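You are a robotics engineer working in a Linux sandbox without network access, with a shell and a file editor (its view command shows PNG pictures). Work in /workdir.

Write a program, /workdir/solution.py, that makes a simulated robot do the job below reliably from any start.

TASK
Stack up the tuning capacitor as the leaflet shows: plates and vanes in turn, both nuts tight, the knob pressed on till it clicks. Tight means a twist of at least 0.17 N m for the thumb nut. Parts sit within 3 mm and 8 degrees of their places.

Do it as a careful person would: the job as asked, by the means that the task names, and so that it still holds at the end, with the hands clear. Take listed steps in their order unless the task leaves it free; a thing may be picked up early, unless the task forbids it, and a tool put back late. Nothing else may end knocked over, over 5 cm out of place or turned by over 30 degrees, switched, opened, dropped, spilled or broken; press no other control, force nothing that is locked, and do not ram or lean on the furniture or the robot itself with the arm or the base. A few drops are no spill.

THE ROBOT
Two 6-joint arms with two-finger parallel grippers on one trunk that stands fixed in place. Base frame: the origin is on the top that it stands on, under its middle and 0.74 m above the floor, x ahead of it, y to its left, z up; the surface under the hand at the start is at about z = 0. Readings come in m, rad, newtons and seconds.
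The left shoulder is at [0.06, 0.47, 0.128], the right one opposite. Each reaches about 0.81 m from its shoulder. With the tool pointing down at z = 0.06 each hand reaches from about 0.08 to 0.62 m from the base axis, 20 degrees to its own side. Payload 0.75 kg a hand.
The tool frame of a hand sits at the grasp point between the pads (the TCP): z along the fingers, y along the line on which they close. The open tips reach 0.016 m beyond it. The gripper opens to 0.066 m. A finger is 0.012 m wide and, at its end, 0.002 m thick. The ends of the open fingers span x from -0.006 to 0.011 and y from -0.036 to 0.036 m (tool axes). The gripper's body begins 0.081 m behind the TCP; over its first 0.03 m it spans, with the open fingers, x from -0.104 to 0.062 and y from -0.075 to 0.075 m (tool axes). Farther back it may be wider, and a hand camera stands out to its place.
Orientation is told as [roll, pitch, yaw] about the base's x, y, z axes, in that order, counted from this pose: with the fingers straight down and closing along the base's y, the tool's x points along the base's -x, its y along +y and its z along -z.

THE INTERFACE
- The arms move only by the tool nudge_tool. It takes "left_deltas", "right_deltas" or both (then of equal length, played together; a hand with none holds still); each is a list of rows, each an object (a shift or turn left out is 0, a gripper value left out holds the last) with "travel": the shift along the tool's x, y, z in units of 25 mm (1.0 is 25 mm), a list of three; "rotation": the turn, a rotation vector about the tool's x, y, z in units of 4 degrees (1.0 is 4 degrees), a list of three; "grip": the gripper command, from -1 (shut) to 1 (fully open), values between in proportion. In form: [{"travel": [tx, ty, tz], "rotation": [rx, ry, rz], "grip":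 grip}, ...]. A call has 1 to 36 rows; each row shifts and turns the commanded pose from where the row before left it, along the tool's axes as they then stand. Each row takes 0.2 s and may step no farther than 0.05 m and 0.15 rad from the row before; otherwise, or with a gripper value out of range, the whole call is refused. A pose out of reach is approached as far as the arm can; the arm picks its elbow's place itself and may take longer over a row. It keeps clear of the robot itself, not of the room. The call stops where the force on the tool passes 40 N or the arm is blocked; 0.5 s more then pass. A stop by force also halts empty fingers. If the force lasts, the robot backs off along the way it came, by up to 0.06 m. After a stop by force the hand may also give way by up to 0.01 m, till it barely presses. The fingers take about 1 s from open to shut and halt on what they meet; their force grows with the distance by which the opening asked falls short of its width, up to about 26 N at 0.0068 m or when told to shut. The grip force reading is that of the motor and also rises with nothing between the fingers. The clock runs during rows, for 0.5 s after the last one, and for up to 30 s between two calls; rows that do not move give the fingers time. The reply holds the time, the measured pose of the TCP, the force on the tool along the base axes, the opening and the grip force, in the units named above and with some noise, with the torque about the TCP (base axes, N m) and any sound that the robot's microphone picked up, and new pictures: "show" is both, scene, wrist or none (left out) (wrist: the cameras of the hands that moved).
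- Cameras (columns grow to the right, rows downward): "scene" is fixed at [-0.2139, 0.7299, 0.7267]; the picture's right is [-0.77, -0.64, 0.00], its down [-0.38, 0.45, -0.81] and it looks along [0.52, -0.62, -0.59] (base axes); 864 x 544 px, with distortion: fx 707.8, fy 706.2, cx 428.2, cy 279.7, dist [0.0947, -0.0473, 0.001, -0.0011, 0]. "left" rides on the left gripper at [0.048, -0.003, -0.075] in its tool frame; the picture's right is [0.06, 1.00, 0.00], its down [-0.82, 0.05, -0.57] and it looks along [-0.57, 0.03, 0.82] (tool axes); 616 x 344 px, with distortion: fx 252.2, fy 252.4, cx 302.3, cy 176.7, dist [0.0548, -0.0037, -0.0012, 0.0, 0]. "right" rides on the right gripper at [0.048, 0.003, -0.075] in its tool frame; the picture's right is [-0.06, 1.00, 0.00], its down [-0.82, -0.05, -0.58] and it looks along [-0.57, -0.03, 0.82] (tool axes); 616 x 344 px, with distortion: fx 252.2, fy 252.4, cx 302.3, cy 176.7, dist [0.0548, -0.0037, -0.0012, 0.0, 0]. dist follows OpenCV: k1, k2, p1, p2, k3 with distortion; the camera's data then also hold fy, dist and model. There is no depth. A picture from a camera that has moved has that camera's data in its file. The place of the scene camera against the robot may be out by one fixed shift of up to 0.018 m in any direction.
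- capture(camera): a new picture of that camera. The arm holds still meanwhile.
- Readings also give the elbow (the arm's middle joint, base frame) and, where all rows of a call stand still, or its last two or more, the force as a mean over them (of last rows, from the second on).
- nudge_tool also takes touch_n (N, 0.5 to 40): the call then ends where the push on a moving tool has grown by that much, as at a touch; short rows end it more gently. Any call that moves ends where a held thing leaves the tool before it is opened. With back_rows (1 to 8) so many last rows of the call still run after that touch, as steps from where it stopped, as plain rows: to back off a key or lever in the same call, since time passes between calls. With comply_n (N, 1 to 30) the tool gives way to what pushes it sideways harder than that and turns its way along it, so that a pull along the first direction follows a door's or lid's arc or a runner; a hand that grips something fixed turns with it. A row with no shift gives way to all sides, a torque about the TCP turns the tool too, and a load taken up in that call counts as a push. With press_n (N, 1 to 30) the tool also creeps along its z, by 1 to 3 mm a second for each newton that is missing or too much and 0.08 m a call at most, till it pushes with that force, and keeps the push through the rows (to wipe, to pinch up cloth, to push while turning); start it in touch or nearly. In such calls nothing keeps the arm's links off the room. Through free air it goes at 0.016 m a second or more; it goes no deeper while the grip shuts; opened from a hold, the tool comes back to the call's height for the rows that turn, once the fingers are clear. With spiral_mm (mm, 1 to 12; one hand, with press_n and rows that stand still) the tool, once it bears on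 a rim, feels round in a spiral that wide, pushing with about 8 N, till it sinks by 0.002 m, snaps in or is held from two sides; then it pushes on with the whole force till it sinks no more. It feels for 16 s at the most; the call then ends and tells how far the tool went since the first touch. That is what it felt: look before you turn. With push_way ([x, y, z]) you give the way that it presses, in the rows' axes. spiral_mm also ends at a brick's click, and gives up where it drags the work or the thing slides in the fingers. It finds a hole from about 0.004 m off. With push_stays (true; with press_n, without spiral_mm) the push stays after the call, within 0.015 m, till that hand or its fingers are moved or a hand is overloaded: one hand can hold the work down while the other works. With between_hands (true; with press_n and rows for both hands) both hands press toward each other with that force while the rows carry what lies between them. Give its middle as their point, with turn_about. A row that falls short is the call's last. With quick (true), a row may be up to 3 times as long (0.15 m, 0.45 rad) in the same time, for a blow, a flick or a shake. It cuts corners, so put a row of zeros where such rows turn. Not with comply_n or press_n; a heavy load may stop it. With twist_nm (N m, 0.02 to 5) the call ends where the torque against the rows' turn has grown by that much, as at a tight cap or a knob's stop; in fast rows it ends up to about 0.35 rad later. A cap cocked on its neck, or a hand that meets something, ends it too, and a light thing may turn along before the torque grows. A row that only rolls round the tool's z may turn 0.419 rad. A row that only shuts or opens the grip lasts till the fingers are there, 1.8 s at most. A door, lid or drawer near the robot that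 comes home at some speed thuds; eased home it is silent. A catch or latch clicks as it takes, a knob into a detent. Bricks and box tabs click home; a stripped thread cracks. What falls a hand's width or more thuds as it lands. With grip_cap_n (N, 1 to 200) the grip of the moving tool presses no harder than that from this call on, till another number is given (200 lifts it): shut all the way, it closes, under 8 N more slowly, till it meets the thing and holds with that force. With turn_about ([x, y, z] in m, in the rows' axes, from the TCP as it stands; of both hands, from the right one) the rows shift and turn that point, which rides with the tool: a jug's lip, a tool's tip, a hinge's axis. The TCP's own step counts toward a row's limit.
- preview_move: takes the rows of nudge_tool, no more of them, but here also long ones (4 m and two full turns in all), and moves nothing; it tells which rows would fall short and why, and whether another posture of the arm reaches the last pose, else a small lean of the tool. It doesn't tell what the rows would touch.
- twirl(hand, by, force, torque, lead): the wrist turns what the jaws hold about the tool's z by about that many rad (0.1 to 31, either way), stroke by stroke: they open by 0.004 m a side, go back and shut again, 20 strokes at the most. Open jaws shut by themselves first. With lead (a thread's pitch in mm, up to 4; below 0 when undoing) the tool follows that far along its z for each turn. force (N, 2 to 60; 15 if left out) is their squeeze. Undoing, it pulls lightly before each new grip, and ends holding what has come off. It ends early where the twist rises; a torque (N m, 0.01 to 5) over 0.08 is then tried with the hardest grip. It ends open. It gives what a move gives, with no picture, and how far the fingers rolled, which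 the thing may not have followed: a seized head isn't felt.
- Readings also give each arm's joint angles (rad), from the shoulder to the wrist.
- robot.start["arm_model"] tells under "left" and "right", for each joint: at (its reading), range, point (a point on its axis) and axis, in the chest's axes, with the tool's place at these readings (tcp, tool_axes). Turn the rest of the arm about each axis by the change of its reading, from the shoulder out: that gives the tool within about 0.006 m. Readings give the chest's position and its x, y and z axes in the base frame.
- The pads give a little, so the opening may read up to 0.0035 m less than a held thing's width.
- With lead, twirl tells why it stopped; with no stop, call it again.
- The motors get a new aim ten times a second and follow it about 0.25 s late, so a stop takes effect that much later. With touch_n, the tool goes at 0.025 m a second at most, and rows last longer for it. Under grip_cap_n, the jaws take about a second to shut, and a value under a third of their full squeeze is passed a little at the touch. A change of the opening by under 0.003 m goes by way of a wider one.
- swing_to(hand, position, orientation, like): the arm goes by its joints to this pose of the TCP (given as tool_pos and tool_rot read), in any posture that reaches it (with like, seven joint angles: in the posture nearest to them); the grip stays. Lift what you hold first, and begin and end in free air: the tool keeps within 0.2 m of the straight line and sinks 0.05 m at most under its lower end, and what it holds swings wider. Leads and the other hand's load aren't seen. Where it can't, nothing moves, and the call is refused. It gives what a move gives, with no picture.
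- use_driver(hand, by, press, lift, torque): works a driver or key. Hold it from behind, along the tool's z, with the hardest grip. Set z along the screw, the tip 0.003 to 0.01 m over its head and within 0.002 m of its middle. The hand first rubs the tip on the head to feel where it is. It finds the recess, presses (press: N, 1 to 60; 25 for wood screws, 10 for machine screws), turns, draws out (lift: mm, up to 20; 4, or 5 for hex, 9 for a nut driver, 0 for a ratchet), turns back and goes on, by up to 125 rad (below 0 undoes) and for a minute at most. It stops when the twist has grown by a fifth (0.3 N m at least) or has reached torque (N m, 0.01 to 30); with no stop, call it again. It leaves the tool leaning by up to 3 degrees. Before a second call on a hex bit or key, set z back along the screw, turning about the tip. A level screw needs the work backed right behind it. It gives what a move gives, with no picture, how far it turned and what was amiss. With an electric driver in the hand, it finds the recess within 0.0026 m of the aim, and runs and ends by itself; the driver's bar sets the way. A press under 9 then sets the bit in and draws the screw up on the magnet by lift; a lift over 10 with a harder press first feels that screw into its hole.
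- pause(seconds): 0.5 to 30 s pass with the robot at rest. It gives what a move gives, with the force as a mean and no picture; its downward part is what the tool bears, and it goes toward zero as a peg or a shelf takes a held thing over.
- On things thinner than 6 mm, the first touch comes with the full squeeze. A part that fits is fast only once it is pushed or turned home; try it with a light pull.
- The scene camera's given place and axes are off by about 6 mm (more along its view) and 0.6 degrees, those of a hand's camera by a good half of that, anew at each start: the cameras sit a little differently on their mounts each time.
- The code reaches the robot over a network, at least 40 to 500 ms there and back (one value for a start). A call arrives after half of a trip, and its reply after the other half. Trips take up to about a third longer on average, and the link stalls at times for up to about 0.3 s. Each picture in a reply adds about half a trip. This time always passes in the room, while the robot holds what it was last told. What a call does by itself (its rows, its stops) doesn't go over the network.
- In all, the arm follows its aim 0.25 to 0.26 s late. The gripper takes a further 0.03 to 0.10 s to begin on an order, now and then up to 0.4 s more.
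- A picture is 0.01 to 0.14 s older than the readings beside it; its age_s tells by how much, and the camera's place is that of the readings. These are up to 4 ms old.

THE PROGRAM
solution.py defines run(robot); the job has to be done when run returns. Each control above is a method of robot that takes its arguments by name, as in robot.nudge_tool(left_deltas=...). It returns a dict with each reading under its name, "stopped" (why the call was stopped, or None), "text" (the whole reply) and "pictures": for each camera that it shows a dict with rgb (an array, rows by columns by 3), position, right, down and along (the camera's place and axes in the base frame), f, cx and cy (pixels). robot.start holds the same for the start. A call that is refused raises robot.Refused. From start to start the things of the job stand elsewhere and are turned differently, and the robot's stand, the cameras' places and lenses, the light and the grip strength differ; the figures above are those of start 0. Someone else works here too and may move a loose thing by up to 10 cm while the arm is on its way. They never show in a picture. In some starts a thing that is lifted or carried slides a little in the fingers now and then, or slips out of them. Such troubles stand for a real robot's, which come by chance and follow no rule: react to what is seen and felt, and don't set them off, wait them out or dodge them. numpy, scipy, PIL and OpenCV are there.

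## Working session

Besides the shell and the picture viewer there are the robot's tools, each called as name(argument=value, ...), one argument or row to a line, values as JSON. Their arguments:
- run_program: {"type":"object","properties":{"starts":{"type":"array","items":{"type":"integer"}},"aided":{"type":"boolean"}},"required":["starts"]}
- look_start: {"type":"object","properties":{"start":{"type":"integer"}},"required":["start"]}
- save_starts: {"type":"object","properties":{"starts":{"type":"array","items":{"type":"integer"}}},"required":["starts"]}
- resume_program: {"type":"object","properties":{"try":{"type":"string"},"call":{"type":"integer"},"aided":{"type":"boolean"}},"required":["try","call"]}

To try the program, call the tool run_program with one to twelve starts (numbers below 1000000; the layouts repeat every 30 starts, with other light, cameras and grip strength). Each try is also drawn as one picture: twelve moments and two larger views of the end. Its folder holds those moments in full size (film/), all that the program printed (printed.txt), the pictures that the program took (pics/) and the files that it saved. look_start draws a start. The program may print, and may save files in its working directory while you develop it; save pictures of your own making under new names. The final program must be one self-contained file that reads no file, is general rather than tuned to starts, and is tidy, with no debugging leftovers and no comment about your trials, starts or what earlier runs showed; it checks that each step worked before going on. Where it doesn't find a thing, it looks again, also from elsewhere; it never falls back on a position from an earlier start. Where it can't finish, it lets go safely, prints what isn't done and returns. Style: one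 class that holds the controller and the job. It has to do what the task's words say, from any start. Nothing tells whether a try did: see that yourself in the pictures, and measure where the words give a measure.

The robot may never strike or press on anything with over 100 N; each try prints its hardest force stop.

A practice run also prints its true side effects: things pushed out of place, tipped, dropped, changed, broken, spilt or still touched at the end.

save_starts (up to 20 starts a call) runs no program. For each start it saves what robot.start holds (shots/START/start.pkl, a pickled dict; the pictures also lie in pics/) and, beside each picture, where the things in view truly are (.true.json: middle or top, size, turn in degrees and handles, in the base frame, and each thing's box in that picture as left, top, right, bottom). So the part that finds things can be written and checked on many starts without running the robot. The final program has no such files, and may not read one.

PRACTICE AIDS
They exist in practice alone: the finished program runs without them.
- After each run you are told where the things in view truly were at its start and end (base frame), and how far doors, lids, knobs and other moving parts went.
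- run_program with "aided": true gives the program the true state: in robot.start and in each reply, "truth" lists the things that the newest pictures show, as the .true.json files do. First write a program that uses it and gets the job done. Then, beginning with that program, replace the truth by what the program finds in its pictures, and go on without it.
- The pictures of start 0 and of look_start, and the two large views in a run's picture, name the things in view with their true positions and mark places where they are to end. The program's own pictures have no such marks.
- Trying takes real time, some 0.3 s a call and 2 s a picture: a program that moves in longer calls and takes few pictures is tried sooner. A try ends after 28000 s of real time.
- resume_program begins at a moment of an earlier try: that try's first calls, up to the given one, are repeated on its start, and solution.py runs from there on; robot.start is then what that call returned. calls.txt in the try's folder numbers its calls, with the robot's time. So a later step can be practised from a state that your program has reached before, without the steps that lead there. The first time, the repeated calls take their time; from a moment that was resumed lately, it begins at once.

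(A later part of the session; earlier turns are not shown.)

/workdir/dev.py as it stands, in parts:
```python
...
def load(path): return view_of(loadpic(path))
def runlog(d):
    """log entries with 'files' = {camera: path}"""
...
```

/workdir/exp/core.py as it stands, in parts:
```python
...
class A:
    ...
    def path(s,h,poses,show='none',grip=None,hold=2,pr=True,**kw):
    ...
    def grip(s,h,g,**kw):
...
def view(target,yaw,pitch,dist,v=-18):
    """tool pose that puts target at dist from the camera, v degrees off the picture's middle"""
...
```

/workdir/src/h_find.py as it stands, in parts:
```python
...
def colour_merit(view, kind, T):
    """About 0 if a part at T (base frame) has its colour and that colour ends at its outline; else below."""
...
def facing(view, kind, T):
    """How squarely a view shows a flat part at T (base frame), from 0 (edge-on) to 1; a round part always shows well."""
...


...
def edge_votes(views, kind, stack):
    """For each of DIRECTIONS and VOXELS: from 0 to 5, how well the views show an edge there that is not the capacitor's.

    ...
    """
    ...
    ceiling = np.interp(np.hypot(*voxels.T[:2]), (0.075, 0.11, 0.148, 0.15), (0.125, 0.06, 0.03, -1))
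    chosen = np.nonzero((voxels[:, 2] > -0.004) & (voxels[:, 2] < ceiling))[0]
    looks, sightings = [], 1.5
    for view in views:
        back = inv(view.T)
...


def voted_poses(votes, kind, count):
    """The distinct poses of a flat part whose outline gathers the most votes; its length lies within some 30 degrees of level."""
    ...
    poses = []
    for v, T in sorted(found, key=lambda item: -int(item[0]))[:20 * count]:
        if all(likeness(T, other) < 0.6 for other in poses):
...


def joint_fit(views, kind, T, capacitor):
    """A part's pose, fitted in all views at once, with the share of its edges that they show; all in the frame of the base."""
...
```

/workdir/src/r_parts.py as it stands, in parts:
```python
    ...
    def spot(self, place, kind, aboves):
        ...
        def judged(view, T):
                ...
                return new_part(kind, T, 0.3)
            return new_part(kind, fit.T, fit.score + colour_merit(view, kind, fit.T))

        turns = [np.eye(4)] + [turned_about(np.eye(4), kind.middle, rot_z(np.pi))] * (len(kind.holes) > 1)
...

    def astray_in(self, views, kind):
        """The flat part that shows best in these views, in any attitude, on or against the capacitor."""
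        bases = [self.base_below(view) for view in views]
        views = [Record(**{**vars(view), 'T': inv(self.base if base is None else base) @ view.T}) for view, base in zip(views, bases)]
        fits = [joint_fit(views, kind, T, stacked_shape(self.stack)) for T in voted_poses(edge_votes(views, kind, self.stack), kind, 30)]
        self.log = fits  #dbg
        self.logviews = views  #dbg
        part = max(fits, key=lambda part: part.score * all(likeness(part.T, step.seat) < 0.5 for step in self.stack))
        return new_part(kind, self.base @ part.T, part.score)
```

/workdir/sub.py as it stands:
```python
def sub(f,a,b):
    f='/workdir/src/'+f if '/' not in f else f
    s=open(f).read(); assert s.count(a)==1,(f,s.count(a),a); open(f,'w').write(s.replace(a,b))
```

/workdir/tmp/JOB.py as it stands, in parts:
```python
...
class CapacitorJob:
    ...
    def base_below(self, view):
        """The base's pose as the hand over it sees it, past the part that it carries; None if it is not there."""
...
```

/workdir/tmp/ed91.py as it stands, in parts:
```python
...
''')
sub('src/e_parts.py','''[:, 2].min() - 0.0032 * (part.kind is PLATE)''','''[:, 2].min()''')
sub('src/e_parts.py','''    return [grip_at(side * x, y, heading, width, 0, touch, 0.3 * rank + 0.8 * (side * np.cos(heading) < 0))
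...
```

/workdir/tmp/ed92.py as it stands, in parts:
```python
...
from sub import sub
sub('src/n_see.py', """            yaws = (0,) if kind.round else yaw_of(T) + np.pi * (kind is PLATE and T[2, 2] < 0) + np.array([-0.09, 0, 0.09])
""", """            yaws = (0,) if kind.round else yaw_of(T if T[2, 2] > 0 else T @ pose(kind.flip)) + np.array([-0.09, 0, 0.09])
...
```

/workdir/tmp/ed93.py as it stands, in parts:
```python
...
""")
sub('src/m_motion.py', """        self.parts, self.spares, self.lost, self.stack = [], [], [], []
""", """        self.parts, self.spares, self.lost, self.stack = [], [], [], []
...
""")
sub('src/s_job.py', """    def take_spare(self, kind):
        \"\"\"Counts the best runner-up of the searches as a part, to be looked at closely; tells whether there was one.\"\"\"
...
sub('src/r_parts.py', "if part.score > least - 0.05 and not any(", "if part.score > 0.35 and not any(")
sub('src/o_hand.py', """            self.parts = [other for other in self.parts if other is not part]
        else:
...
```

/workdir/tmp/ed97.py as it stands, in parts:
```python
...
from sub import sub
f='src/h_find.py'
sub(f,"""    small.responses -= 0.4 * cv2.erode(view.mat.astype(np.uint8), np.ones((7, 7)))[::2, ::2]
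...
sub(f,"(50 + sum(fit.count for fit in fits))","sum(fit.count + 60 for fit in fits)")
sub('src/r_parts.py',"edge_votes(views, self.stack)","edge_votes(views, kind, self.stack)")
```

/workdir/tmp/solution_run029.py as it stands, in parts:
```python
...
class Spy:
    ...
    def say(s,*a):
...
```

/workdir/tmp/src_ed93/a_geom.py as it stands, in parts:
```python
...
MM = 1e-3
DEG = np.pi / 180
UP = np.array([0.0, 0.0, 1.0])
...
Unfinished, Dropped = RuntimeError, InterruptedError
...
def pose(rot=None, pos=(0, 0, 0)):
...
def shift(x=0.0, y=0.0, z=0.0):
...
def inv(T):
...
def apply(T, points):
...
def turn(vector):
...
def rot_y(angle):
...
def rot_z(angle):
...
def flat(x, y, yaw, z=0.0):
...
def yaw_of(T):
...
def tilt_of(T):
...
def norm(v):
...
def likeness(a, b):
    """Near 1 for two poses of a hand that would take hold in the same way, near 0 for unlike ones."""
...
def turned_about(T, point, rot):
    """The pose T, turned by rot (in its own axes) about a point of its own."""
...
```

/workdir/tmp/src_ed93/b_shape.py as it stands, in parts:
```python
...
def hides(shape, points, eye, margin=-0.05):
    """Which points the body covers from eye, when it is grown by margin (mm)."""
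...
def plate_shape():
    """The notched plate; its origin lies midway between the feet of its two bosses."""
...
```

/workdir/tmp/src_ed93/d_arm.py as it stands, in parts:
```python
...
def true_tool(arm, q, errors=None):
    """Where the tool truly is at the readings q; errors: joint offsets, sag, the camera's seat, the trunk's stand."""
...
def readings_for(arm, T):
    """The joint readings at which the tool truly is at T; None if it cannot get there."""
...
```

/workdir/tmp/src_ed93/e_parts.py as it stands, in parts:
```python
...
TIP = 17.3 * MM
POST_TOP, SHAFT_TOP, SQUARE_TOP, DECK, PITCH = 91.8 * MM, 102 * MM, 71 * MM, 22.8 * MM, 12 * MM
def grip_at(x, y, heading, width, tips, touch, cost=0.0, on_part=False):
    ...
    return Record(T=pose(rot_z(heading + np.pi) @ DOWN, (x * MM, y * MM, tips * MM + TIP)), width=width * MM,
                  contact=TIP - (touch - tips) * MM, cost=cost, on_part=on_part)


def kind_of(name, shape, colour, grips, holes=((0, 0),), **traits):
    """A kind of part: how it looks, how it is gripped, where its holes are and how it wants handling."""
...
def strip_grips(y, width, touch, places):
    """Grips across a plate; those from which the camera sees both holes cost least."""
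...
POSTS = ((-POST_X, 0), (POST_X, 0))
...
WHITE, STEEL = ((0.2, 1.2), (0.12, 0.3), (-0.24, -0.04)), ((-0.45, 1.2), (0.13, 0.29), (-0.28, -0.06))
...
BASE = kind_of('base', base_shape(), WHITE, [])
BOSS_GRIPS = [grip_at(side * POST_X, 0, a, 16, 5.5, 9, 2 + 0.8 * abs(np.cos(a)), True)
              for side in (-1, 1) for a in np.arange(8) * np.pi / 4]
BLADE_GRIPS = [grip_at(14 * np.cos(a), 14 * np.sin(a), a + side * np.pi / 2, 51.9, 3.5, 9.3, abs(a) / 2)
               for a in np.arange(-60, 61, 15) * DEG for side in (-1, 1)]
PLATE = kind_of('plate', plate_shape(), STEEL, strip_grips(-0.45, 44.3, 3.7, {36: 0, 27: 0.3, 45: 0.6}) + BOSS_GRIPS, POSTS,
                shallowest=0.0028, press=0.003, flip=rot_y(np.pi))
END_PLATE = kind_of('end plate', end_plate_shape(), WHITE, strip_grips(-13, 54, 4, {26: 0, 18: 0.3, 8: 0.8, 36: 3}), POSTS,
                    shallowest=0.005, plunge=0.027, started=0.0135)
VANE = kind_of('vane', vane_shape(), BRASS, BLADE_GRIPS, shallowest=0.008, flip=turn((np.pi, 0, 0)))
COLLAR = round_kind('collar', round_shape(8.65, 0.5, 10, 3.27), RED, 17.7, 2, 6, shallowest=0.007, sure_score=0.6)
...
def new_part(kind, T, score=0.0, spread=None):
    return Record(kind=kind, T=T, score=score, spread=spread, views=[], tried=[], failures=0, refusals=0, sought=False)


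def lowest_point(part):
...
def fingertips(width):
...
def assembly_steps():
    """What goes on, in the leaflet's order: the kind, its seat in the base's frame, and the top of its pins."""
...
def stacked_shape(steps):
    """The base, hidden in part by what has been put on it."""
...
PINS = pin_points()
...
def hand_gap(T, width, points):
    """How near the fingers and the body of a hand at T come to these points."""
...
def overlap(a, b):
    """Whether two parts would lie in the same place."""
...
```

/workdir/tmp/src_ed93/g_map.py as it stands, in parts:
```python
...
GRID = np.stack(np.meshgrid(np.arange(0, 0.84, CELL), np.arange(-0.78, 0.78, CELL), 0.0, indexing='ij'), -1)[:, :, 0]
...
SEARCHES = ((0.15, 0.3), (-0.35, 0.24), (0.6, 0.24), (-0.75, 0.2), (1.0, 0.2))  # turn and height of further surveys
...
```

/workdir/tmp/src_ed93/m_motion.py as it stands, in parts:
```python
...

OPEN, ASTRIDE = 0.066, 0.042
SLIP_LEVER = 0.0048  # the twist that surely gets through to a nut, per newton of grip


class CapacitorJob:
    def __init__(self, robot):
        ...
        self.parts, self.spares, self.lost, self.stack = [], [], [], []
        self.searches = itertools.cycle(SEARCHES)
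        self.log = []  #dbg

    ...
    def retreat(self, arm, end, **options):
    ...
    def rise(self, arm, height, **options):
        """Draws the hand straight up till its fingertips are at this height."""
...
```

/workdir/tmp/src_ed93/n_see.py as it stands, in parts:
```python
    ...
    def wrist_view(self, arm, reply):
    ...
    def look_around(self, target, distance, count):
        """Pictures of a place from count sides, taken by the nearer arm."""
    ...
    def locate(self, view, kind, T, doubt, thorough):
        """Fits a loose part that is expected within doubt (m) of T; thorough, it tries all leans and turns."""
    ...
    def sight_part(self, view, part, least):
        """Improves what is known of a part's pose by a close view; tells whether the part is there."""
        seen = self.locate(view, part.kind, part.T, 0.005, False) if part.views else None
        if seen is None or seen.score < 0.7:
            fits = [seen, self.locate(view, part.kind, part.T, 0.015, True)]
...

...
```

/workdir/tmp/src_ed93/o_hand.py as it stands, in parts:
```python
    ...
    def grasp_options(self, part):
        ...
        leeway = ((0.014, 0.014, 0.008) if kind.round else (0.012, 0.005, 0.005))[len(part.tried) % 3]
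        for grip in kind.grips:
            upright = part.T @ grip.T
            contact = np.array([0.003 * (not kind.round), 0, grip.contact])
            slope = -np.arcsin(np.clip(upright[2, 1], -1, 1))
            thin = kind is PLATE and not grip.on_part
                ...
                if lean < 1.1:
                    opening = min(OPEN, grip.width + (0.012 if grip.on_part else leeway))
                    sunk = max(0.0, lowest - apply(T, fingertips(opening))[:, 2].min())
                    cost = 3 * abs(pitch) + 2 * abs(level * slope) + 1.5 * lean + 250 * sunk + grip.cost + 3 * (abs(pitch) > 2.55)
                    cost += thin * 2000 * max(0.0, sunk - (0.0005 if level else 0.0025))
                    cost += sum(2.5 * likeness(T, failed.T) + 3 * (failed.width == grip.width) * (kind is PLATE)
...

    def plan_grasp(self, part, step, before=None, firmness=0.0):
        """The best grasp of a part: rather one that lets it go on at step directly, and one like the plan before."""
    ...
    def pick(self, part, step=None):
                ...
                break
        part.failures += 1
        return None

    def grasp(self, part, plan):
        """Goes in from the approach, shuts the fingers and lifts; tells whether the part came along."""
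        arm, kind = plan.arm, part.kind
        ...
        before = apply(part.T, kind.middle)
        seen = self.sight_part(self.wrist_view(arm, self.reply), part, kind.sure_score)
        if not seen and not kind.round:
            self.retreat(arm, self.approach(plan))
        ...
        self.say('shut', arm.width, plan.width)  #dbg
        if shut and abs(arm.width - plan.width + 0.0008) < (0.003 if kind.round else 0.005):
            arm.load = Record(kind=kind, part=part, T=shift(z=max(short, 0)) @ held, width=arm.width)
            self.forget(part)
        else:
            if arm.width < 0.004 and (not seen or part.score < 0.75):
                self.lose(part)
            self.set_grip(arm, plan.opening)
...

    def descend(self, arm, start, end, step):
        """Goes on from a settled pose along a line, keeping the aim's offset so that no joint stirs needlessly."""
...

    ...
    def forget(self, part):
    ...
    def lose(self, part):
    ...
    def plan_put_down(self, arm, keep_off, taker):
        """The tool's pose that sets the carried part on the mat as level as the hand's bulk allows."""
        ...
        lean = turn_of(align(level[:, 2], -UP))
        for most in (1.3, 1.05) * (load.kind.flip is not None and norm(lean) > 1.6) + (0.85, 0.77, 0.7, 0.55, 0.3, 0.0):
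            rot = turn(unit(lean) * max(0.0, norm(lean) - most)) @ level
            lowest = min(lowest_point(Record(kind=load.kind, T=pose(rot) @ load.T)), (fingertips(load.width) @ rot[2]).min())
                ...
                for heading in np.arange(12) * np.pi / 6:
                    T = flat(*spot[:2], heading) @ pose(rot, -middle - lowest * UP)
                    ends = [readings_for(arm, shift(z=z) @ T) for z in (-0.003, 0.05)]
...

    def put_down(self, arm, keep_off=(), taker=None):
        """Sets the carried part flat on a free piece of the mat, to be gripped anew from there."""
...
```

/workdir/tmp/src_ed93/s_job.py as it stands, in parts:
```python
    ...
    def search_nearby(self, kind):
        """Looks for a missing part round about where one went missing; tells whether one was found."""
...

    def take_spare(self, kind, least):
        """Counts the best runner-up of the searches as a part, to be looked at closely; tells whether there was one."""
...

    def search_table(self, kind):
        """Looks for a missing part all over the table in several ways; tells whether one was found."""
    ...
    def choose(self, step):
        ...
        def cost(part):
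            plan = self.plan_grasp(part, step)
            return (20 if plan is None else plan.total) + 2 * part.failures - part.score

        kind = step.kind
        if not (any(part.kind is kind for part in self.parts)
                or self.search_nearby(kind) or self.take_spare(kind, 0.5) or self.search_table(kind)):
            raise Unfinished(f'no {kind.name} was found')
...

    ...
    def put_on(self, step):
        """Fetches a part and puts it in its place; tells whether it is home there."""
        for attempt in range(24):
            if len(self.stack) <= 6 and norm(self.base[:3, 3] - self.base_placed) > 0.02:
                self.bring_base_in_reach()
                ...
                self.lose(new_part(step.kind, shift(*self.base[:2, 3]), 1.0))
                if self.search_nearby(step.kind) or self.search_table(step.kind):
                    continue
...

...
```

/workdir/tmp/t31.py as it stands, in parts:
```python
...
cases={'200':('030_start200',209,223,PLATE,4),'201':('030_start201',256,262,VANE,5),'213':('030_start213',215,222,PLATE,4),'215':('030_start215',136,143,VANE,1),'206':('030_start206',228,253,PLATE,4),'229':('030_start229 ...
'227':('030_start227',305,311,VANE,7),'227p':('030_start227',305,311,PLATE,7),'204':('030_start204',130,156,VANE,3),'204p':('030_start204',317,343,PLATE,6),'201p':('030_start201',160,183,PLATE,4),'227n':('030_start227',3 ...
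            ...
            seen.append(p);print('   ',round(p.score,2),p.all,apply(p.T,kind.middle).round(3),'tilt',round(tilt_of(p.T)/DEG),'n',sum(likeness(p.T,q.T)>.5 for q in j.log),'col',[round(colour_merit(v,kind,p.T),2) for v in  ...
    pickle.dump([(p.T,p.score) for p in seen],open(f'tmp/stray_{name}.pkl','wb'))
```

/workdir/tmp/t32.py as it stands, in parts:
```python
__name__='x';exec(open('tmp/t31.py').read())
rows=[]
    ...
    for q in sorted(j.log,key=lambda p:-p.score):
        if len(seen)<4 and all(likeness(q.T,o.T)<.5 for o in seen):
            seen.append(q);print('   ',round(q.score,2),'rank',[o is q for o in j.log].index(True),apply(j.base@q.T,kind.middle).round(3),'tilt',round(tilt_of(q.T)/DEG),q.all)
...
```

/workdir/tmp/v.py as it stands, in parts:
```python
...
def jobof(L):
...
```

```bash
cd /workdir; cat > tmp/ed98.py <<'EOF'
import sys; sys.path.insert(0,'/workdir')
from sub import sub
f='src/h_find.py'
sub(f,"""    chosen = np.nonzero((voxels[:, 2] > -0.004) & (voxels[:, 2] < ceiling))[0]
""","""    chosen = np.nonzero((voxels[:, 2] > -0.004) & (voxels[:, 2] < ceiling) & ~hides(capacitor, voxels, UP, -2))[0]
""")
sub(f,"    for v, T in sorted(found","    for _, T in sorted(found")
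s=open(f).read()
s+='''

def twins(kind, T):
    """The poses in which a flat part's sheet lies where it does at T, but turned over or end for end."""
    pivot = np.r_[kind.middle[:2], np.mean(kind.shape.slabs[0][:2]) * MM]
    return [turned_about(T, pivot, turn(np.pi * axis)) for axis in np.eye(3)]
'''
open(f,'w').write(s)
s=open('src/r_parts.py').read()
s=s[:s.index('    def astray_in')]+'''    def astray_in(self, views, kind):
        """The flat part that shows best in these views, in any attitude, on or against the capacitor."""
        def best(poses):
            fits = [joint_fit(views, kind, T, capacitor) for T in poses]
            self.log += fits  #dbg
            return max(fits, key=lambda part: part.score * (hides(capacitor, apply(part.T, kind.points), UP, -2).mean() < 0.3)
                       * all(likeness(part.T, step.seat) < 0.5 for step in self.stack))

        capacitor, bases = stacked_shape(self.stack), [self.base_below(view) for view in views]
        views = [Record(**{**vars(view), 'T': inv(self.base if base is None else base) @ view.T}) for view, base in zip(views, bases)]
        self.log, self.logviews = [], views  #dbg
        part = best(voted_poses(edge_votes(views, kind, self.stack), kind, 30))
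        part = best([part.T, *twins(kind, part.T)])
        return new_part(kind, self.base @ part.T, part.score)
'''
open('src/r_parts.py','w').write(s)
EOF
python3 tmp/ed98.py; sed -i 's/if len(seen)<4 and/if len(seen)<3 and/' tmp/t32.py
python3 tmp/t32.py 206 229 43 59 227 227p 204p > tmp/o1.txt 2>&1 &
python3 tmp/t32.py 201 213 200 215 204 201p 2>&1 | cut -c1-80; wait; cut -c1-80 tmp/o1.txt
```

```text
201 vane [(261, 0.21), (257, 0.23), (260, 0.22), (258, 0.22)] cpu 36 [((0.253, -
    0.42 rank 19 [ 0.259 -0.055  0.02 ] tilt 23 [(0.78, 67), (0.74, 143), (0.88,
    0.33 rank 31 [ 0.259 -0.058  0.027] tilt 157 [(0.69, 65), (0.49, 140), (0.89
    0.25 rank 0 [ 0.327 -0.131 -0.   ] tilt 62 [(0.56, 147), (0.33, 148), (0.0, 
213 plate [(221, 0.23), (216, 0.23), (217, 0.22), (219, 0.23)] cpu 35 [((0.242, 
    0.51 rank 30 [0.266 0.062 0.024] tilt 22 [(0.61, 137), (0.72, 167), (0.65, 2
    0.43 rank 33 [0.266 0.062 0.024] tilt 23 [(0.49, 153), (0.55, 148), (0.59, 2
    0.39 rank 32 [0.265 0.06  0.02 ] tilt 159 [(0.45, 119), (0.65, 145), (0.49, 
200 plate [(222, 0.23), (219, 0.23), (221, 0.23), (218, 0.23)] cpu 37 [((0.18, 0
    0.58 rank 0 [0.214 0.129 0.021] tilt 18 [(0.71, 125), (0.71, 215), (0.8, 239
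    0.49 rank 32 [0.215 0.127 0.016] tilt 163 [(0.55, 125), (0.6, 192), (0.68, 2
    0.47 rank 33 [0.214 0.129 0.021] tilt 19 [(0.62, 128), (0.5, 219), (0.71, 22
215 vane [(142, 0.22), (136, 0.29), (138, 0.22), (141, 0.23), (139, 0.22)] cpu 2
    0.56 rank 0 [ 0.309 -0.037  0.03 ] tilt 168 [(0.85, 135), (0.8, 158), (0.83,
    0.46 rank 1 [ 0.311 -0.037  0.024] tilt 12 [(0.67, 131), (0.61, 144), (0.68,
    0.4 rank 19 [ 0.316 -0.033  0.031] tilt 168 [(0.62, 131), (0.54, 151), (0.54
204 vane [(156, 0.29), (148, 0.19), (154, 0.27), (152, 0.27), (141, 0.21), (134,
    0.44 rank 31 [ 0.316 -0.063  0.011] tilt 172 [(0.77, 24), (0.74, 161), (0.72
    0.35 rank 30 [ 0.317 -0.064  0.007] tilt 8 [(0.73, 20), (0.47, 160), (0.52, 
    0.22 rank 8 [ 0.238 -0.101  0.003] tilt 137 [(0.45, 147), (0.0, 0), (0.56, 1
201p plate [(183, 0.27), (173, 0.2), (181, 0.27), (176, 0.19), (171, 0.2), (167,
    0.63 rank 30 [0.292 0.099 0.019] tilt 16 [(0.89, 168), (0.65, 237), (0.84, 2
    0.53 rank 0 [0.292 0.097 0.015] tilt 164 [(0.78, 152), (0.58, 213), (0.71, 2
    0.48 rank 33 [0.292 0.099 0.019] tilt 16 [(0.61, 166), (0.55, 235), (0.62, 2
206 plate [(253, 0.27), (243, 0.21), (239, 0.21), (241, 0.21), (250, 0.26), (231
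    0.55 rank 1 [ 0.175 -0.077  0.064] tilt 107 [(0.67, 241), (0.68, 249), (0.77
    0.48 rank 32 [ 0.171 -0.077  0.066] tilt 73 [(0.53, 230), (0.53, 232), (0.7,
    0.47 rank 2 [ 0.175 -0.077  0.064] tilt 107 [(0.64, 243), (0.65, 246), (0.58
229 plate [(68, 0.27), (66, 0.28), (65, 0.26), (64, 0.2)] cpu 30 [((0.29, -0.04,
    0.56 rank 30 [ 0.295 -0.042  0.047] tilt 69 [(0.6, 220), (0.79, 280), (0.71,
    0.51 rank 33 [ 0.296 -0.042  0.047] tilt 68 [(0.56, 220), (0.71, 267), (0.64
    0.44 rank 32 [ 0.3   -0.042  0.045] tilt 111 [(0.46, 216), (0.65, 249), (0.6
43 plate [(200, 0.28), (193, 0.21), (186, 0.21), (190, 0.21), (188, 0.21), (199,
    0.49 rank 5 [0.338 0.005 0.072] tilt 90 [(0.63, 191), (0.68, 240), (0.59, 24
    0.41 rank 32 [0.342 0.006 0.072] tilt 90 [(0.48, 165), (0.68, 258), (0.49, 2
    0.4 rank 33 [0.338 0.005 0.072] tilt 90 [(0.5, 195), (0.51, 240), (0.52, 248
59 plate [(220, 0.26), (212, 0.21), (207, 0.21), (210, 0.21), (200, 0.2), (203, 
    0.45 rank 30 [ 0.186 -0.013  0.079] tilt 89 [(0.51, 262), (0.54, 233), (0.64
    0.39 rank 32 [ 0.182 -0.011  0.079] tilt 91 [(0.44, 263), (0.49, 264), (0.52
    0.36 rank 3 [ 0.186 -0.014  0.079] tilt 90 [(0.46, 265), (0.46, 247), (0.37,
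227 vane [(310, 0.22), (306, 0.23), (309, 0.23), (307, 0.23)] cpu 39 []
    0.27 rank 10 [0.339 0.106 0.026] tilt 109 [(0.5, 44), (0.0, 0), (0.29, 161),
    0.26 rank 29 [0.302 0.105 0.027] tilt 109 [(0.0, 0), (0.0, 0), (0.3, 165), (
    0.24 rank 27 [0.344 0.104 0.009] tilt 70 [(0.19, 83), (0.0, 0), (0.27, 144),
227p plate [(310, 0.22), (306, 0.23), (309, 0.23), (307, 0.23)] cpu 51 []
    0.51 rank 3 [ 0.285 -0.014  0.065] tilt 1 [(0.83, 106), (0.85, 91), (0.78, 1
    0.39 rank 1 [ 0.257 -0.016  0.047] tilt 59 [(0.51, 174), (0.46, 129), (0.42,
    0.37 rank 10 [ 0.255 -0.013  0.047] tilt 125 [(0.51, 184), (0.55, 109), (0.4
204p plate [(343, 0.29), (332, 0.22), (341, 0.28), (339, 0.27), (330, 0.21), (32
    0.51 rank 12 [0.136 0.101 0.007] tilt 180 [(0.64, 230), (0.8, 21), (0.75, 23
    0.45 rank 18 [0.136 0.1   0.012] tilt 0 [(0.57, 257), (0.83, 20), (0.59, 270
    0.41 rank 16 [0.136 0.1   0.007] tilt 180 [(0.52, 229), (0.8, 23), (0.61, 23
```

```bash
cd /workdir
ls tmp/stray_*.pkl; python3 - <<'EOF'
exec(open('tmp/v.py').read())
for n in ('227','227p'):
    T,b,k,name=pickle.load(open(f'tmp/stray_{n}.pkl','rb'));print(n,T[:3,3],tilt_of(T)/DEG)
EOF
grep -n "^SEARCHES\|^SURVEY" -A2 src/*.py | cut -c1-200; grep -n -A8 "^def next_viewpoint" src/*.py | cut -c1-190
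```

```text
tmp/stray_200.pkl
tmp/stray_201.pkl
tmp/stray_201p.pkl
tmp/stray_204.pkl
tmp/stray_204p.pkl
tmp/stray_206.pkl
tmp/stray_213.pkl
tmp/stray_215.pkl
tmp/stray_227.pkl
tmp/stray_227n.pkl
tmp/stray_227p.pkl
tmp/stray_229.pkl
tmp/stray_43.pkl
tmp/stray_59.pkl
227 [0.3379 0.1165 0.0149] 109.21938796285303
227p [ 0.2531 -0.0159  0.042 ] 56.591519460200935
src/g_map.py:7:SURVEY = ((0.22, 0.4, -2.62), (0.38, 0.4, -2.62), (0.3, 0.1, -1.05), (0.45, 0.4, 0.52), (0.38, 0.4, 1.05), (0.38, 0.2, 2.09))
src/g_map.py:8:SEARCHES = ((0.15, 0.3), (-0.35, 0.24), (0.6, 0.24), (-0.75, 0.2), (1.0, 0.2))  # turn and height of further surveys
src/g_map.py-9-
src/g_map.py-10-
src/f_calib.py:46:def next_viewpoint(options, taken):
src/f_calib.py-47-    """Of these viewpoints, a steep one in a posture unlike the readings that were taken before."""
src/f_calib.py-48-    def novelty(q):
src/f_calib.py-49-        return min((norm((q - before) * (3, 2, 2, 2, 2, 0.8)) for before in taken), default=-0.2 * abs(q[5]))
src/f_calib.py-50-
src/f_calib.py-51-    return max(options, key=lambda option: novelty(option.q) - option.lean - 1.5 * option.way[2])
src/f_calib.py-52-
src/f_calib.py-53-
src/f_calib.py-54-def mask_fingers(view, seat, width):
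```

```bash
cd /workdir; awk '$1>=176 && $1<=246' runs/030_start227/trace.txt | grep "grasp \|put down\|shut\|load \|LOST\|flipped" | cut -c1-130 | head -40
```

```text
177 624s LOST vane [0.3048 -0.0406 0.0000]
183 644s LOST vane [0.2987 -0.0130 0.0000]
188 678s flipped 0.64 0.54
188 678s flipped 0.64 0.55
188 678s flipped 0.46 0.52
188 678s flipped 0.58 0.63
188 678s flipped 0.40 0.47
188 678s flipped 0.63 0.69
188 678s grasp right 6 11.78 16.31 14.15
188 678s grasp right 1 1.55 2.97 23.28
188 678s grasp right 1 1.55 2.97 23.28
190 699s flipped 0.72 0.43
190 699s grasp right 1 1.43 1.97 25.89
192 704s flipped 0.52 0.49
196 714s at grasp [-0.9 -1.4 1.0] [0.9 0.6 3.8 1.3 -4.1 2.2] (7.30 6.70 -1.00)
197 716s shut 0.0515 0.0519
198 718s load (0.47 118 [-1.6 0.6 2.2 47.4 117.3 45.0])
201 730s load (0.49 104 [-1.1 -0.3 4.4 -9.0 167.3 -10.6])
205 741s load (0.61 103 [-0.3 -0.1 1.4 39.1 69.8 -35.9])
206 743s put down vane [0.4395 -0.1493 0.0228]
210 752s grasp right 6 11.78 16.15 14.15
210 752s grasp right 7 0.13 0.77 0.0000
210 752s grasp right 7 0.13 0.77 0.0000
211 756s flipped 0.90 0.77
211 756s grasp right 7 0.16 1.03 1.07
216 768s at grasp [-0.0535 0.0992 0.3924] [-0.1 0.0 1.2 -0.5 -0.2 -2.9] (1.40 0.50 1.80)
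217 769s shut 0.0510 0.0519
218 772s load (0.81 129 [-0.0 0.0 2.6 10.0 4.9 -2.8])
220 777s load (0.82 128 [-0.0 0.2 0.2 -2.5 13.7 0.3])
223 785s load (0.87 128 [-0.0 0.0 0.1 2.2 0.7 0.5])
228 795s grasp left 18 2.48 6.82 11.71
230 804s grasp left 18 2.48 6.59 11.67
234 816s at grasp [0.1857 0.0146 -0.1213] [-0.3 0.0 0.5 5.8 4.3 1.1] (-1.00 -0.10 1.60)
235 817s shut 0.0149 0.0160
236 820s load (0.77 207 [0.5 0.1 2.0 25.8 -53.8 -1.2])
236 820s put down plate [0.1385 0.2092 0.0233]
240 829s grasp left 2 0.0000 0.49 0.0000
241 833s grasp left 2 0.0200 0.25 0.63
245 842s at grasp [-0.0671 0.0058 -0.0482] [-0.4 0.9 0.1 -4.8 -1.0 4.0] (-0.70 1.80 15.50)
246 844s shut 0.0442 0.0443
```

```bash
cd /workdir; sed -n '/^def end_plate_shape/,/^def /p' src/b_shape.py | head -12; cat > tmp/ed99.py <<'EOF'
import sys; sys.path.insert(0,'/workdir')
from sub import sub
f='src/e_parts.py'
sub(f,"cost=cost, on_part=on_part)\n","""cost=cost, on_part=on_part, pinch=False)


def pinch_grips(z0, z1, places):
    \"\"\"Grips across a sheet that lies between two heights (mm); each reaches in over the edge at x, y, along a heading.\"\"\"
    return [Record(T=flat(x * MM, y * MM, heading, (z0 + z1) / 2 * MM) @ pose(rot_y(np.pi / 2) @ rot_z(side * np.pi / 2))
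                   @ shift(x=-0.003, z=0.013 - TIP), width=(z1 - z0) * MM, contact=TIP - 0.007, cost=3.0, on_part=True, pinch=True)
            for x, y, heading in places for side in (-1, 1)]
""")
sub(f,"PLATE = kind_of('plate', plate_shape(), STEEL, strip_grips(-0.45, 44.3, 3.7, {36: 0, 27: 0.3, 45: 0.6}) + BOSS_GRIPS, POSTS,\n                shallowest",
"""PLATE_GRIPS = (strip_grips(-0.45, 44.3, 3.7, {36: 0, 27: 0.3, 45: 0.6}) + BOSS_GRIPS
               + pinch_grips(3.2, 4.3, [(x, 21.7, -np.pi / 2) for x in (0, -12, 12, -24, 24)] + [(x, -22.6, np.pi / 2) for x in (-27, 27)]))
END_PLATE_GRIPS = (strip_grips(-13, 54, 4, {26: 0, 18: 0.3, 8: 0.8, 36: 3})
                   + pinch_grips(0, 8, [(x, *edge) for x in (0, -24, 24) for edge in ((14, -np.pi / 2), (-40, np.pi / 2))]))
VANE_GRIPS = BLADE_GRIPS + pinch_grips(8.6, 10, [(40 * np.cos(a), 40 * np.sin(a), a + np.pi) for a in (0, -0.6, 0.6, -1.2, 1.2)]
                                       + [(0, y, 0) for y in (-27, 27)])
PLATE = kind_of('plate', plate_shape(), STEEL, PLATE_GRIPS, POSTS, shallowest""")
sub(f,"strip_grips(-13, 54, 4, {26: 0, 18: 0.3, 8: 0.8, 36: 3}), POSTS,\n                    shallowest","END_PLATE_GRIPS, POSTS, shallowest")
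sub(f,"BRASS, BLADE_GRIPS,","BRASS, VANE_GRIPS,")
sub(f,"""    return Record(kind=kind, T=T, score=score, spread=spread, views=[], tried=[], failures=0, refusals=0, sought=False)
""","""    \"\"\"A loose part; if it has fallen on or against the capacitor, astray is its pose in the frame of the base.\"\"\"
    return Record(kind=kind, T=T, score=score, spread=spread, views=[], tried=[], failures=0, refusals=0, sought=False,
                  astray=None)
""")
f='src/o_hand.py'
sub(f,"""        for grip in kind.grips:
            upright""","""        for grip in kind.grips:
            if grip.pinch and abs(part.T[2, 2]) > 0.8:
                continue
            upright""")
sub(f,"grip.width + (0.012 if grip.on_part else leeway))","grip.width + (0.018 if grip.pinch else 0.012 if grip.on_part else leeway))")
sub(f,"""        part.failures += 1
        return None
""","""        part.failures += 1
        if part.astray is not None:
            self.lose(part)
        return None
""")
sub(f,"""        seen = self.sight_part(self.wrist_view(arm, self.reply), part, kind.sure_score)
        if not seen and""","""        seen = plan.grip.pinch or self.sight_part(self.wrist_view(arm, self.reply), part, kind.sure_score)
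        if not seen and""")
sub(f,"""        if shut and abs(arm.width - plan.width + 0.0008)""","""        if shut and plan.grip.pinch:
            self.pluck(part, plan)
            return False
        if shut and abs(arm.width - plan.width + 0.0008)""")
sub(f,"""    def descend(self""","""    def pluck(self, part, plan):
        \"\"\"Draws out a part that stands on edge and is pinched by its sheet, and lays it on the mat.\"\"\"
        arm = plan.arm
        arm.load = Record(kind=part.kind, part=part, T=inv(true_tool(arm, arm.q)) @ part.T, width=arm.width)
        self.forget(part)
        self.retreat(arm, plan.T @ shift(z=-0.04), step=0.005)
        self.rise(arm, SHAFT_TOP + 0.06)
        self.put_down(arm)

    def descend(self""")
sub(f,"""        self.forget(part)
        self.lost.append(part)
""","""        self.forget(part)
        self.lost.append(part)
        self.fallen |= norm(part.T[:2, 3] - self.base[:2, 3]) < 0.13
""")
sub(f,"""        for most in (1.3, 1.05) * (load.kind.flip is not None and norm(lean) > 1.6) + (0.85, 0.77, 0.7, 0.55, 0.3, 0.0):
""","""        ways = [(most, 0.0) for most in (0.85, 0.77, 0.7, 0.55, 0.3, 0.0)]
        if load.kind.flip is not None and norm(lean) > TOPPLING:
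            ways += [(norm(lean) - TOPPLING, lift) for lift in (0.0, 0.015, 0.03, 0.045)]
        for most, lift in sorted(ways, key=lambda way: norm(lean) - way[0] > TOPPLING + 0.01):
""")
sub(f,"pose(rot, -middle - lowest * UP)","pose(rot, (lift - lowest) * UP - middle)")
f='src/m_motion.py'
sub(f,"OPEN, ASTRIDE = 0.066, 0.042\n","OPEN, ASTRIDE = 0.066, 0.042\nTOPPLING = 1.15  # a flat part that is let go at this tilt still comes to lie on the right side\n")
sub(f,"        self.searches = itertools.cycle(SEARCHES)\n","        self.searches, self.fallen = itertools.cycle(SEARCHES), False\n")
f='src/n_see.py'
sub(f,"""        seen = self.locate(view, part.kind, part.T, 0.005, False) if part.views else None
""","""        if part.astray is not None:
            base = self.base_below(view)
            part.T = part.T if base is None else base @ part.astray
            return True
        seen = self.locate(view, part.kind, part.T, 0.005, False) if part.views else None
""")
f='src/r_parts.py'
sub(f,"""            return new_part(kind, fit.T, fit.score + colour_merit(view, kind, fit.T))
""","""            return new_part(kind, fit.T, min(fit.score + colour_merit(view, kind, fit.T), 0.2 + 1.4 * facing(view, kind, fit.T)))
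""")
sub(f,"""        part = best([part.T, *twins(kind, part.T)])
        return new_part(kind, self.base @ part.T, part.score)
""","""        part = best([part.T, *twins(kind, part.T)])
        part.astray, part.T = part.T, self.base @ part.T
        self.say('astray', kind.name, part.score, apply(part.T, kind.middle), tilt_of(part.T) / DEG, part.all)  #dbg
        return part
""")
f='src/s_job.py'
sub(f,"""    def take_spare(""","""    def search_capacitor(self, kind):
        \"\"\"Looks on and against the capacitor, if a flat part has gone missing there; tells whether it was found.\"\"\"
        fallen, self.fallen = self.fallen, False
        views = self.look_around(apply(self.base, (0, 0, 0.04)), 0.24, 6) if fallen and not kind.round else []
        part = self.astray_in(views, kind) if views else None
        if part is None or part.score < 0.39 or any(overlap(part, other) and lowest_point(part) < 0.004
                                                    and tilt_of(part.T) < 0.15 for other in self.parts):
            return False
        before = [other for other in self.lost if other.astray is not None]
        if len(before) > 7:
            raise Unfinished(f'a {kind.name} is caught in the capacitor')
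        part.tried = before[-1].tried if before else []
        self.parts.append(part)
        return True

    def take_spare(""")
sub(f,"+ 2 * part.failures - part.score\n","+ 2 * part.failures - part.score - 50 * (part.astray is not None)\n")
sub(f,"""        if not (any(part.kind is kind for part in self.parts)
""","""        if not (self.search_capacitor(kind) or any(part.kind is kind for part in self.parts)
""")
sub(f,"""        for attempt in range(24):
""","""        self.fallen = False
        for attempt in range(24):
""")
sub(f,"if self.search_nearby(step.kind) or self.search_table(step.kind):","if self.search_capacitor(step.kind) or self.search_nearby(step.kind) or self.search_table(step.kind):")
EOF
python3 tmp/ed99.py && cat > tmp/t33.py <<'EOF'
__name__='x';exec(open('tmp/t31.py').read())
def setup(L,j,i):
    j.leaflet=flat(.6,0,0);j.back_wall,j.side_wall=.68,-.6;j.mat=(GRID[...,0]<.5)&(np.abs(GRID[...,1])<.55)
    for a in j.arms: a.errors=L[i]['state']['errors'][a.hand];a.q=np.array([-0.2*a.side,-.3,1.7,0,1.74,0]);a.width=.066
if len(sys.argv)>1:
  for name in sys.argv[1:]:
    run,a,b,kind,n=cases[name];L=runlog('runs/'+run);j=jobof(L);setup(L,j,b)
    T,j.base,n,_=pickle.load(open(f'tmp/stray_{name}.pkl','rb'));S=assembly_steps();j.stack=S[:n]
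    p=new_part(kind,T,.5);p.astray=inv(j.base)@T
    print(name,kind.name,'in base',(apply(p.astray,kind.middle)*1e3).round(),'tilt',round(tilt_of(T)/DEG),'yaw',round(yaw_of(p.astray)/DEG))
    others=np.vstack([apply(j.base,PINS),apply(j.base,BASE.points)]+[apply(j.base@d.seat,d.kind.points) for d in j.stack])
    for k in range(3):
        t=time.process_time();pl=j.plan_grasp(p,S[n])
        if pl is None: print('  none');break
        arm=pl.arm;arm.load=Record(kind=kind,T=inv(pl.T)@T,width=pl.width);G=j.plan_put_down(arm,[],arm);ld=arm.load;arm.load=None
        print('  ',pl.arm.hand,'grip',[g is pl.grip for g in kind.grips].index(True),'pinch' if pl.grip.pinch else 'boss' if pl.grip.on_part else 'std','cost %.1f %.1f'%(pl.cost,pl.total),'lean',round(np.arccos(-pl.T[2,2])/DEG),'tip',(apply(inv(T)@pl.T,(.003,0,TIP))*1e3).round(),'gap',[round(hand_gap(pl.T,w,others)*1e3,1) for w in (pl.opening,pl.width)],'down tilt',G is not None and (round(tilt_of(G@ld.T)/DEG),round(lowest_point(Record(kind=kind,T=G@ld.T))*1e3)),'cpu %.0f'%(time.process_time()-t))
        p.tried.append(pl)
EOF
python3 tmp/t33.py 206 229 43 59 > tmp/o1.txt 2>&1 & python3 tmp/t33.py 200 201 213 215 201p 204; wait; cat tmp/o1.txt
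```

```text
def end_plate_shape():
    """The ceramic end plate; its origin lies midway under its two post holes."""
    shape = new_shape()
    body = (-60, 60, -40, 14)
    add_slab(shape, rectangle(*body, 40, 18), 0, 8, within(*body))
    for centre in ((-POST_X, 0), (POST_X, 0), (0, SHAFT_Y - POST_Y)):
        add_rim(shape, [arc(centre, 3.65, 12)], 8)
        add_rim(shape, [arc(centre, 3.65, 12)], 0)
    return shape


def round_shape(radius, low, high, bore):
200 plate in base [40. 60. 21.] tilt 18 yaw -4
   left grip 14 boss cost 2.5 6.7 lean 18 tip [-48.   3.   6.] gap [np.float64(4.4), np.float64(4.5)] down tilt (0, 0) cpu 1
   left grip 2 std cost 3.8 4.5 lean 18 tip [39. -0.  0.] gap [np.float64(4.9), np.float64(4.9)] down tilt (0, 0) cpu 0
   left grip 3 std cost 7.5 8.7 lean 18 tip [33. -0.  0.] gap [np.float64(2.4), np.float64(2.4)] down tilt (0, 0) cpu 1
201 vane in base [ 71. -45.  20.] tilt 23 yaw 41
   right grip 8 std cost 1.1 2.0 lean 14 tip [15. -3.  4.] gap [np.float64(6.9), np.float64(5.3)] down tilt (0, 1) cpu 1
   right grip 1 std cost 1.4 2.1 lean 16 tip [ 10. -11.   4.] gap [np.float64(4.7), np.float64(4.7)] down tilt (0, 1) cpu 1
   right grip 9 std cost 1.4 2.4 lean 21 tip [15.  4.  4.] gap [np.float64(5.2), np.float64(5.2)] down tilt (0, 2) cpu 1
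213 plate in base [15. 54. 24.] tilt 22 yaw 1
   left grip 14 boss cost 2.6 6.9 lean 22 tip [-48.   3.   6.] gap [np.float64(4.1), np.float64(4.1)] down tilt (0, 0) cpu 1
   left grip 1 std cost 4.2 5.5 lean 22 tip [-39.  -0.   0.] gap [np.float64(1.9), np.float64(-0.6)] down tilt (0, 0) cpu 0
   left grip 6 std cost 6.8 8.9 lean 22 tip [30. -0.  0.] gap [np.float64(1.1), np.float64(-1.4)] down tilt (0, 0) cpu 1
215 vane in base [ 39. -27.  30.] tilt 168 yaw 129
   right grip 17 std cost 8.3 14.4 lean 38 tip [ 8. 11. 13.] gap [np.float64(0.0), np.float64(-0.5)] down tilt (66, 15) cpu 2
   right grip 13 std cost 9.2 15.9 lean 49 tip [ 9. 13. 14.] gap [np.float64(-0.7), np.float64(-0.3)] down tilt (98, 0) cpu 5
   right grip 16 std cost 8.3 16.0 lean 38 tip [13.  8. 13.] gap [np.float64(-3.6), np.float64(-3.3)] down tilt (66, 45) cpu 4
201p plate in base [-86. -46.  19.] tilt 16 yaw -12
   left grip 5 std cost 0.8 1.3 lean 12 tip [-30.  -1.  -2.] gap [np.float64(19.6), np.float64(20.5)] down tilt (0, 5) cpu 0
   left grip 2 std cost 4.0 4.9 lean 22 tip [40. -0.  0.] gap [np.float64(3.8), np.float64(2.1)] down tilt (0, 1) cpu 1
   left grip 18 boss cost 2.4 6.7 lean 16 tip [-48.  -3.   5.] gap [np.float64(30.8), np.float64(34.9)] down tilt (0, 0) cpu 2
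204 vane in base [  54. -130.   11.] tilt 172 yaw 71
   right grip 16 std cost 9.7 14.2 lean 30 tip [ 7. 12. 14.] gap [np.float64(29.5), np.float64(31.2)] down tilt (66, 45) cpu 3
   right grip 17 std cost 9.8 14.2 lean 30 tip [ 1. 15. 14.] gap [np.float64(26.9), np.float64(27.6)] down tilt (102, 0) cpu 5
   right grip 0 std cost 10.1 14.4 lean 33 tip [  1. -15.  14.] gap [np.float64(29.1), np.float64(29.9)] down tilt (102, 0) cpu 6
206 plate in base [ 7. -4. 64.] tilt 107 yaw 5
   right grip 34 pinch cost 3.5 7.7 lean 18 tip [-24.   9.   4.] gap [np.float64(7.3), np.float64(4.5)] down tilt (46, 0) cpu 3
   right grip 14 boss cost 6.2 10.5 lean 53 tip [-48.   0.   7.] gap [np.float64(11.4), np.float64(11.4)] down tilt (10, 0) cpu 2
   right grip 36 pinch cost 6.5 10.7 lean 18 tip [24.  9.  4.] gap [np.float64(8.2), np.float64(12.4)] down tilt (46, 0) cpu 2
229 plate in base [ 1. -0. 47.] tilt 69 yaw 0
   right grip 37 pinch cost 3.6 7.9 lean 10 tip [24.  9.  2.] gap [np.float64(4.3), np.float64(1.3)] down tilt (35, 0) cpu 2
   right grip 18 boss cost 4.3 8.9 lean 51 tip [-48.  -4.   6.] gap [np.float64(11.7), np.float64(9.1)] down tilt (0, 0) cpu 1
   right grip 35 pinch cost 6.5 10.9 lean 21 tip [-24.   9.   4.] gap [np.float64(3.8), np.float64(3.6)] down tilt (46, 0) cpu 2
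43 plate in base [-14. -13.  72.] tilt 90 yaw 41
   left grip 36 pinch cost 3.8 8.0 lean 29 tip [24.  9.  4.] gap [np.float64(4.8), np.float64(-1.9)] down tilt (46, 0) cpu 2
   left grip 14 boss cost 5.6 10.0 lean 54 tip [-48.   1.   6.] gap [np.float64(10.0), np.float64(9.5)] down tilt (0, 0) cpu 1
   left grip 34 pinch cost 6.8 11.0 lean 29 tip [-24.   9.   4.] gap [np.float64(7.5), np.float64(11.1)] down tilt (46, 0) cpu 2
59 plate in base [-13. -10.  78.] tilt 89 yaw 3
   right grip 30 pinch cost 3.2 7.4 lean 7 tip [-12.   9.   4.] gap [np.float64(11.9), np.float64(11.9)] down tilt (46, 0) cpu 2
   right grip 22 boss cost 5.1 9.5 lean 59 tip [48.  1.  6.] gap [np.float64(11.1), np.float64(15.5)] down tilt (0, 0) cpu 1
   right grip 36 pinch cost 6.2 10.4 lean 7 tip [24.  9.  4.] gap [np.float64(5.3), np.float64(-1.0)] down tilt (46, 0) cpu 2
```

```bash
cd /workdir; cat > tmp/ed100.py <<'EOF'
import sys; sys.path.insert(0,'/workdir')
from sub import sub
f='src/o_hand.py'
sub(f,"""                    cost += thin * 2000""","""                    cost += 3 * (kind is VANE and abs(pitch) > 1.9 and T[2, 0] < 0)
                    cost += thin * 2000""")
sub(f,"for lift in (0.0, 0.015, 0.03, 0.045)]","for lift in np.arange(5) * 0.015]")
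EOF
python3 tmp/ed100.py; cat > tmp/t34.py <<'EOF'
A=__import__('sys').argv[1:];__import__('sys').argv[1:]=[];exec(open('tmp/t33.py').read())
L=runlog('runs/030_start215');j=jobof(L);setup(L,j,140);j.base=flat(.28,0,1.);S=assembly_steps();j.stack=S[:4]
kind={'v':VANE,'p':PLATE}[A[0]];rng=np.random.default_rng(1)
for k in range(int(A[1])):
    while True:
        c=rng.uniform((.12,-.45),(.46,.45))
        if norm(c-(.28,0))>.13: break
    R=rot_z(rng.uniform(0,6.3))@kind.flip@(rot_y(-.04) if kind is VANE else np.eye(3));T=pose(R,np.r_[c,0]-R@kind.middle);T[2,3]-=apply(T,kind.points)[:,2].min()
    p=new_part(kind,T,.5);t=time.process_time();pl=j.plan_grasp(p,S[4+(kind is VANE)])
    if pl is None: print(c,'none');continue
    arm=pl.arm;q=arm.q;arm.q=readings_for(arm,pl.T);arm.load=ld=Record(kind=kind,T=inv(pl.T)@T,width=pl.width);G=j.plan_put_down(arm,[],arm);arm.load=None;arm.q=q
    print(c.round(2),pl.arm.hand,'grip',[g is pl.grip for g in kind.grips].index(True),'cost %.1f %.1f'%(pl.cost,pl.total),'lean',round(np.arccos(-pl.T[2,2])/DEG),'xup %.1f'%pl.T[2,0],'tipz',round(apply(pl.T,fingertips(pl.width))[:,2].min()*1e3,1),'down',G is not None and (round(tilt_of(G@ld.T)/DEG),round(lowest_point(Record(kind=kind,T=G@ld.T))*1e3),round(np.arccos(-G[2,2])/DEG)),'cpu %.0f'%(time.process_time()-t))
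EOF
python3 tmp/t34.py v 14 > tmp/o1.txt 2>&1 & python3 tmp/t34.py p 14; wait; cat tmp/o1.txt
```

```text
[0.29 0.41] left grip 1 cost 8.4 13.3 lean 38 xup -0.6 tipz 2.3 down (102, 0, 40) cpu 5
[ 0.44 -0.17] right grip 6 cost 8.7 13.6 lean 38 xup -0.6 tipz 2.3 down (98, 0, 44) cpu 4
[ 0.4  -0.08] right grip 2 cost 8.4 13.1 lean 38 xup -0.6 tipz 2.3 down (102, 0, 40) cpu 5
[0.13 0.23] left grip 1 cost 8.4 13.3 lean 38 xup -0.6 tipz 2.3 down (102, 0, 40) cpu 6
[0.23 0.26] left grip 2 cost 8.4 13.3 lean 38 xup -0.6 tipz 2.3 down (102, 0, 40) cpu 6
[ 0.27 -0.33] right grip 2 cost 8.4 13.3 lean 38 xup -0.6 tipz 2.3 down (102, 0, 40) cpu 6
[ 0.19 -0.21] right grip 2 cost 8.4 13.3 lean 38 xup -0.6 tipz 2.3 down (102, 0, 40) cpu 7
[0.45 0.42] left grip 2 cost 8.4 13.2 lean 38 xup -0.6 tipz 2.3 down (102, 0, 40) cpu 6
[ 0.3 -0.2] right grip 1 cost 8.4 13.7 lean 38 xup 0.6 tipz 2.0 down (66, 0, 76) cpu 0
[0.45 0.01] right grip 3 cost 9.2 13.8 lean 38 xup -0.6 tipz 2.3 down (66, 30, 76) cpu 1
[0.33 0.25] left grip 2 cost 8.4 13.3 lean 38 xup -0.6 tipz 2.3 down (102, 0, 40) cpu 6
[ 0.43 -0.41] right grip 2 cost 8.4 13.7 lean 38 xup 0.6 tipz 2.0 down (66, 0, 76) cpu 0
[ 0.28 -0.39] right grip 2 cost 8.4 13.3 lean 38 xup -0.6 tipz 2.3 down (102, 0, 40) cpu 6
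[0.41 0.08] right grip 1 cost 8.4 13.1 lean 38 xup -0.6 tipz 2.3 down (102, 0, 40) cpu 5
[0.29 0.41] left grip 17 cost 10.3 16.3 lean 36 xup 0.6 tipz -5.4 down (66, 30, 76) cpu 2
[ 0.44 -0.17] right grip 4 cost 10.2 17.2 lean 37 xup 0.6 tipz -6.1 down (66, 30, 76) cpu 1
[ 0.4  -0.08] left grip 15 cost 10.3 16.9 lean 36 xup 0.6 tipz -5.8 down (66, 30, 76) cpu 2
[0.13 0.23] left grip 0 cost 10.3 16.3 lean 36 xup 0.6 tipz -5.4 down (66, 30, 76) cpu 1
[0.23 0.26] left grip 17 cost 10.3 16.2 lean 36 xup 0.6 tipz -5.4 down (66, 30, 76) cpu 1
[ 0.27 -0.33] right grip 17 cost 10.3 16.2 lean 36 xup 0.6 tipz -5.4 down (66, 30, 76) cpu 1
[ 0.19 -0.21] right grip 17 cost 10.3 16.3 lean 36 xup 0.6 tipz -5.4 down (66, 30, 76) cpu 2
[0.45 0.42] left grip 0 cost 10.3 16.3 lean 36 xup 0.6 tipz -5.4 down (66, 30, 76) cpu 2
[ 0.3 -0.2] right grip 17 cost 10.3 16.5 lean 36 xup 0.6 tipz -5.4 down (66, 30, 76) cpu 1
[0.45 0.01] right grip 17 cost 10.3 16.7 lean 36 xup 0.6 tipz -5.4 down (66, 30, 76) cpu 1
[0.33 0.25] left grip 0 cost 10.3 16.3 lean 36 xup 0.6 tipz -5.4 down (66, 30, 76) cpu 1
[ 0.43 -0.41] right grip 0 cost 10.3 16.2 lean 36 xup 0.6 tipz -5.4 down (66, 30, 76) cpu 2
[ 0.28 -0.39] right grip 0 cost 10.3 16.2 lean 36 xup 0.6 tipz -5.4 down (66, 30, 76) cpu 1
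[0.41 0.08] left grip 17 cost 13.7 18.1 lean 8 xup 0.1 tipz -4.0 down (121, 0, 49) cpu 2
```

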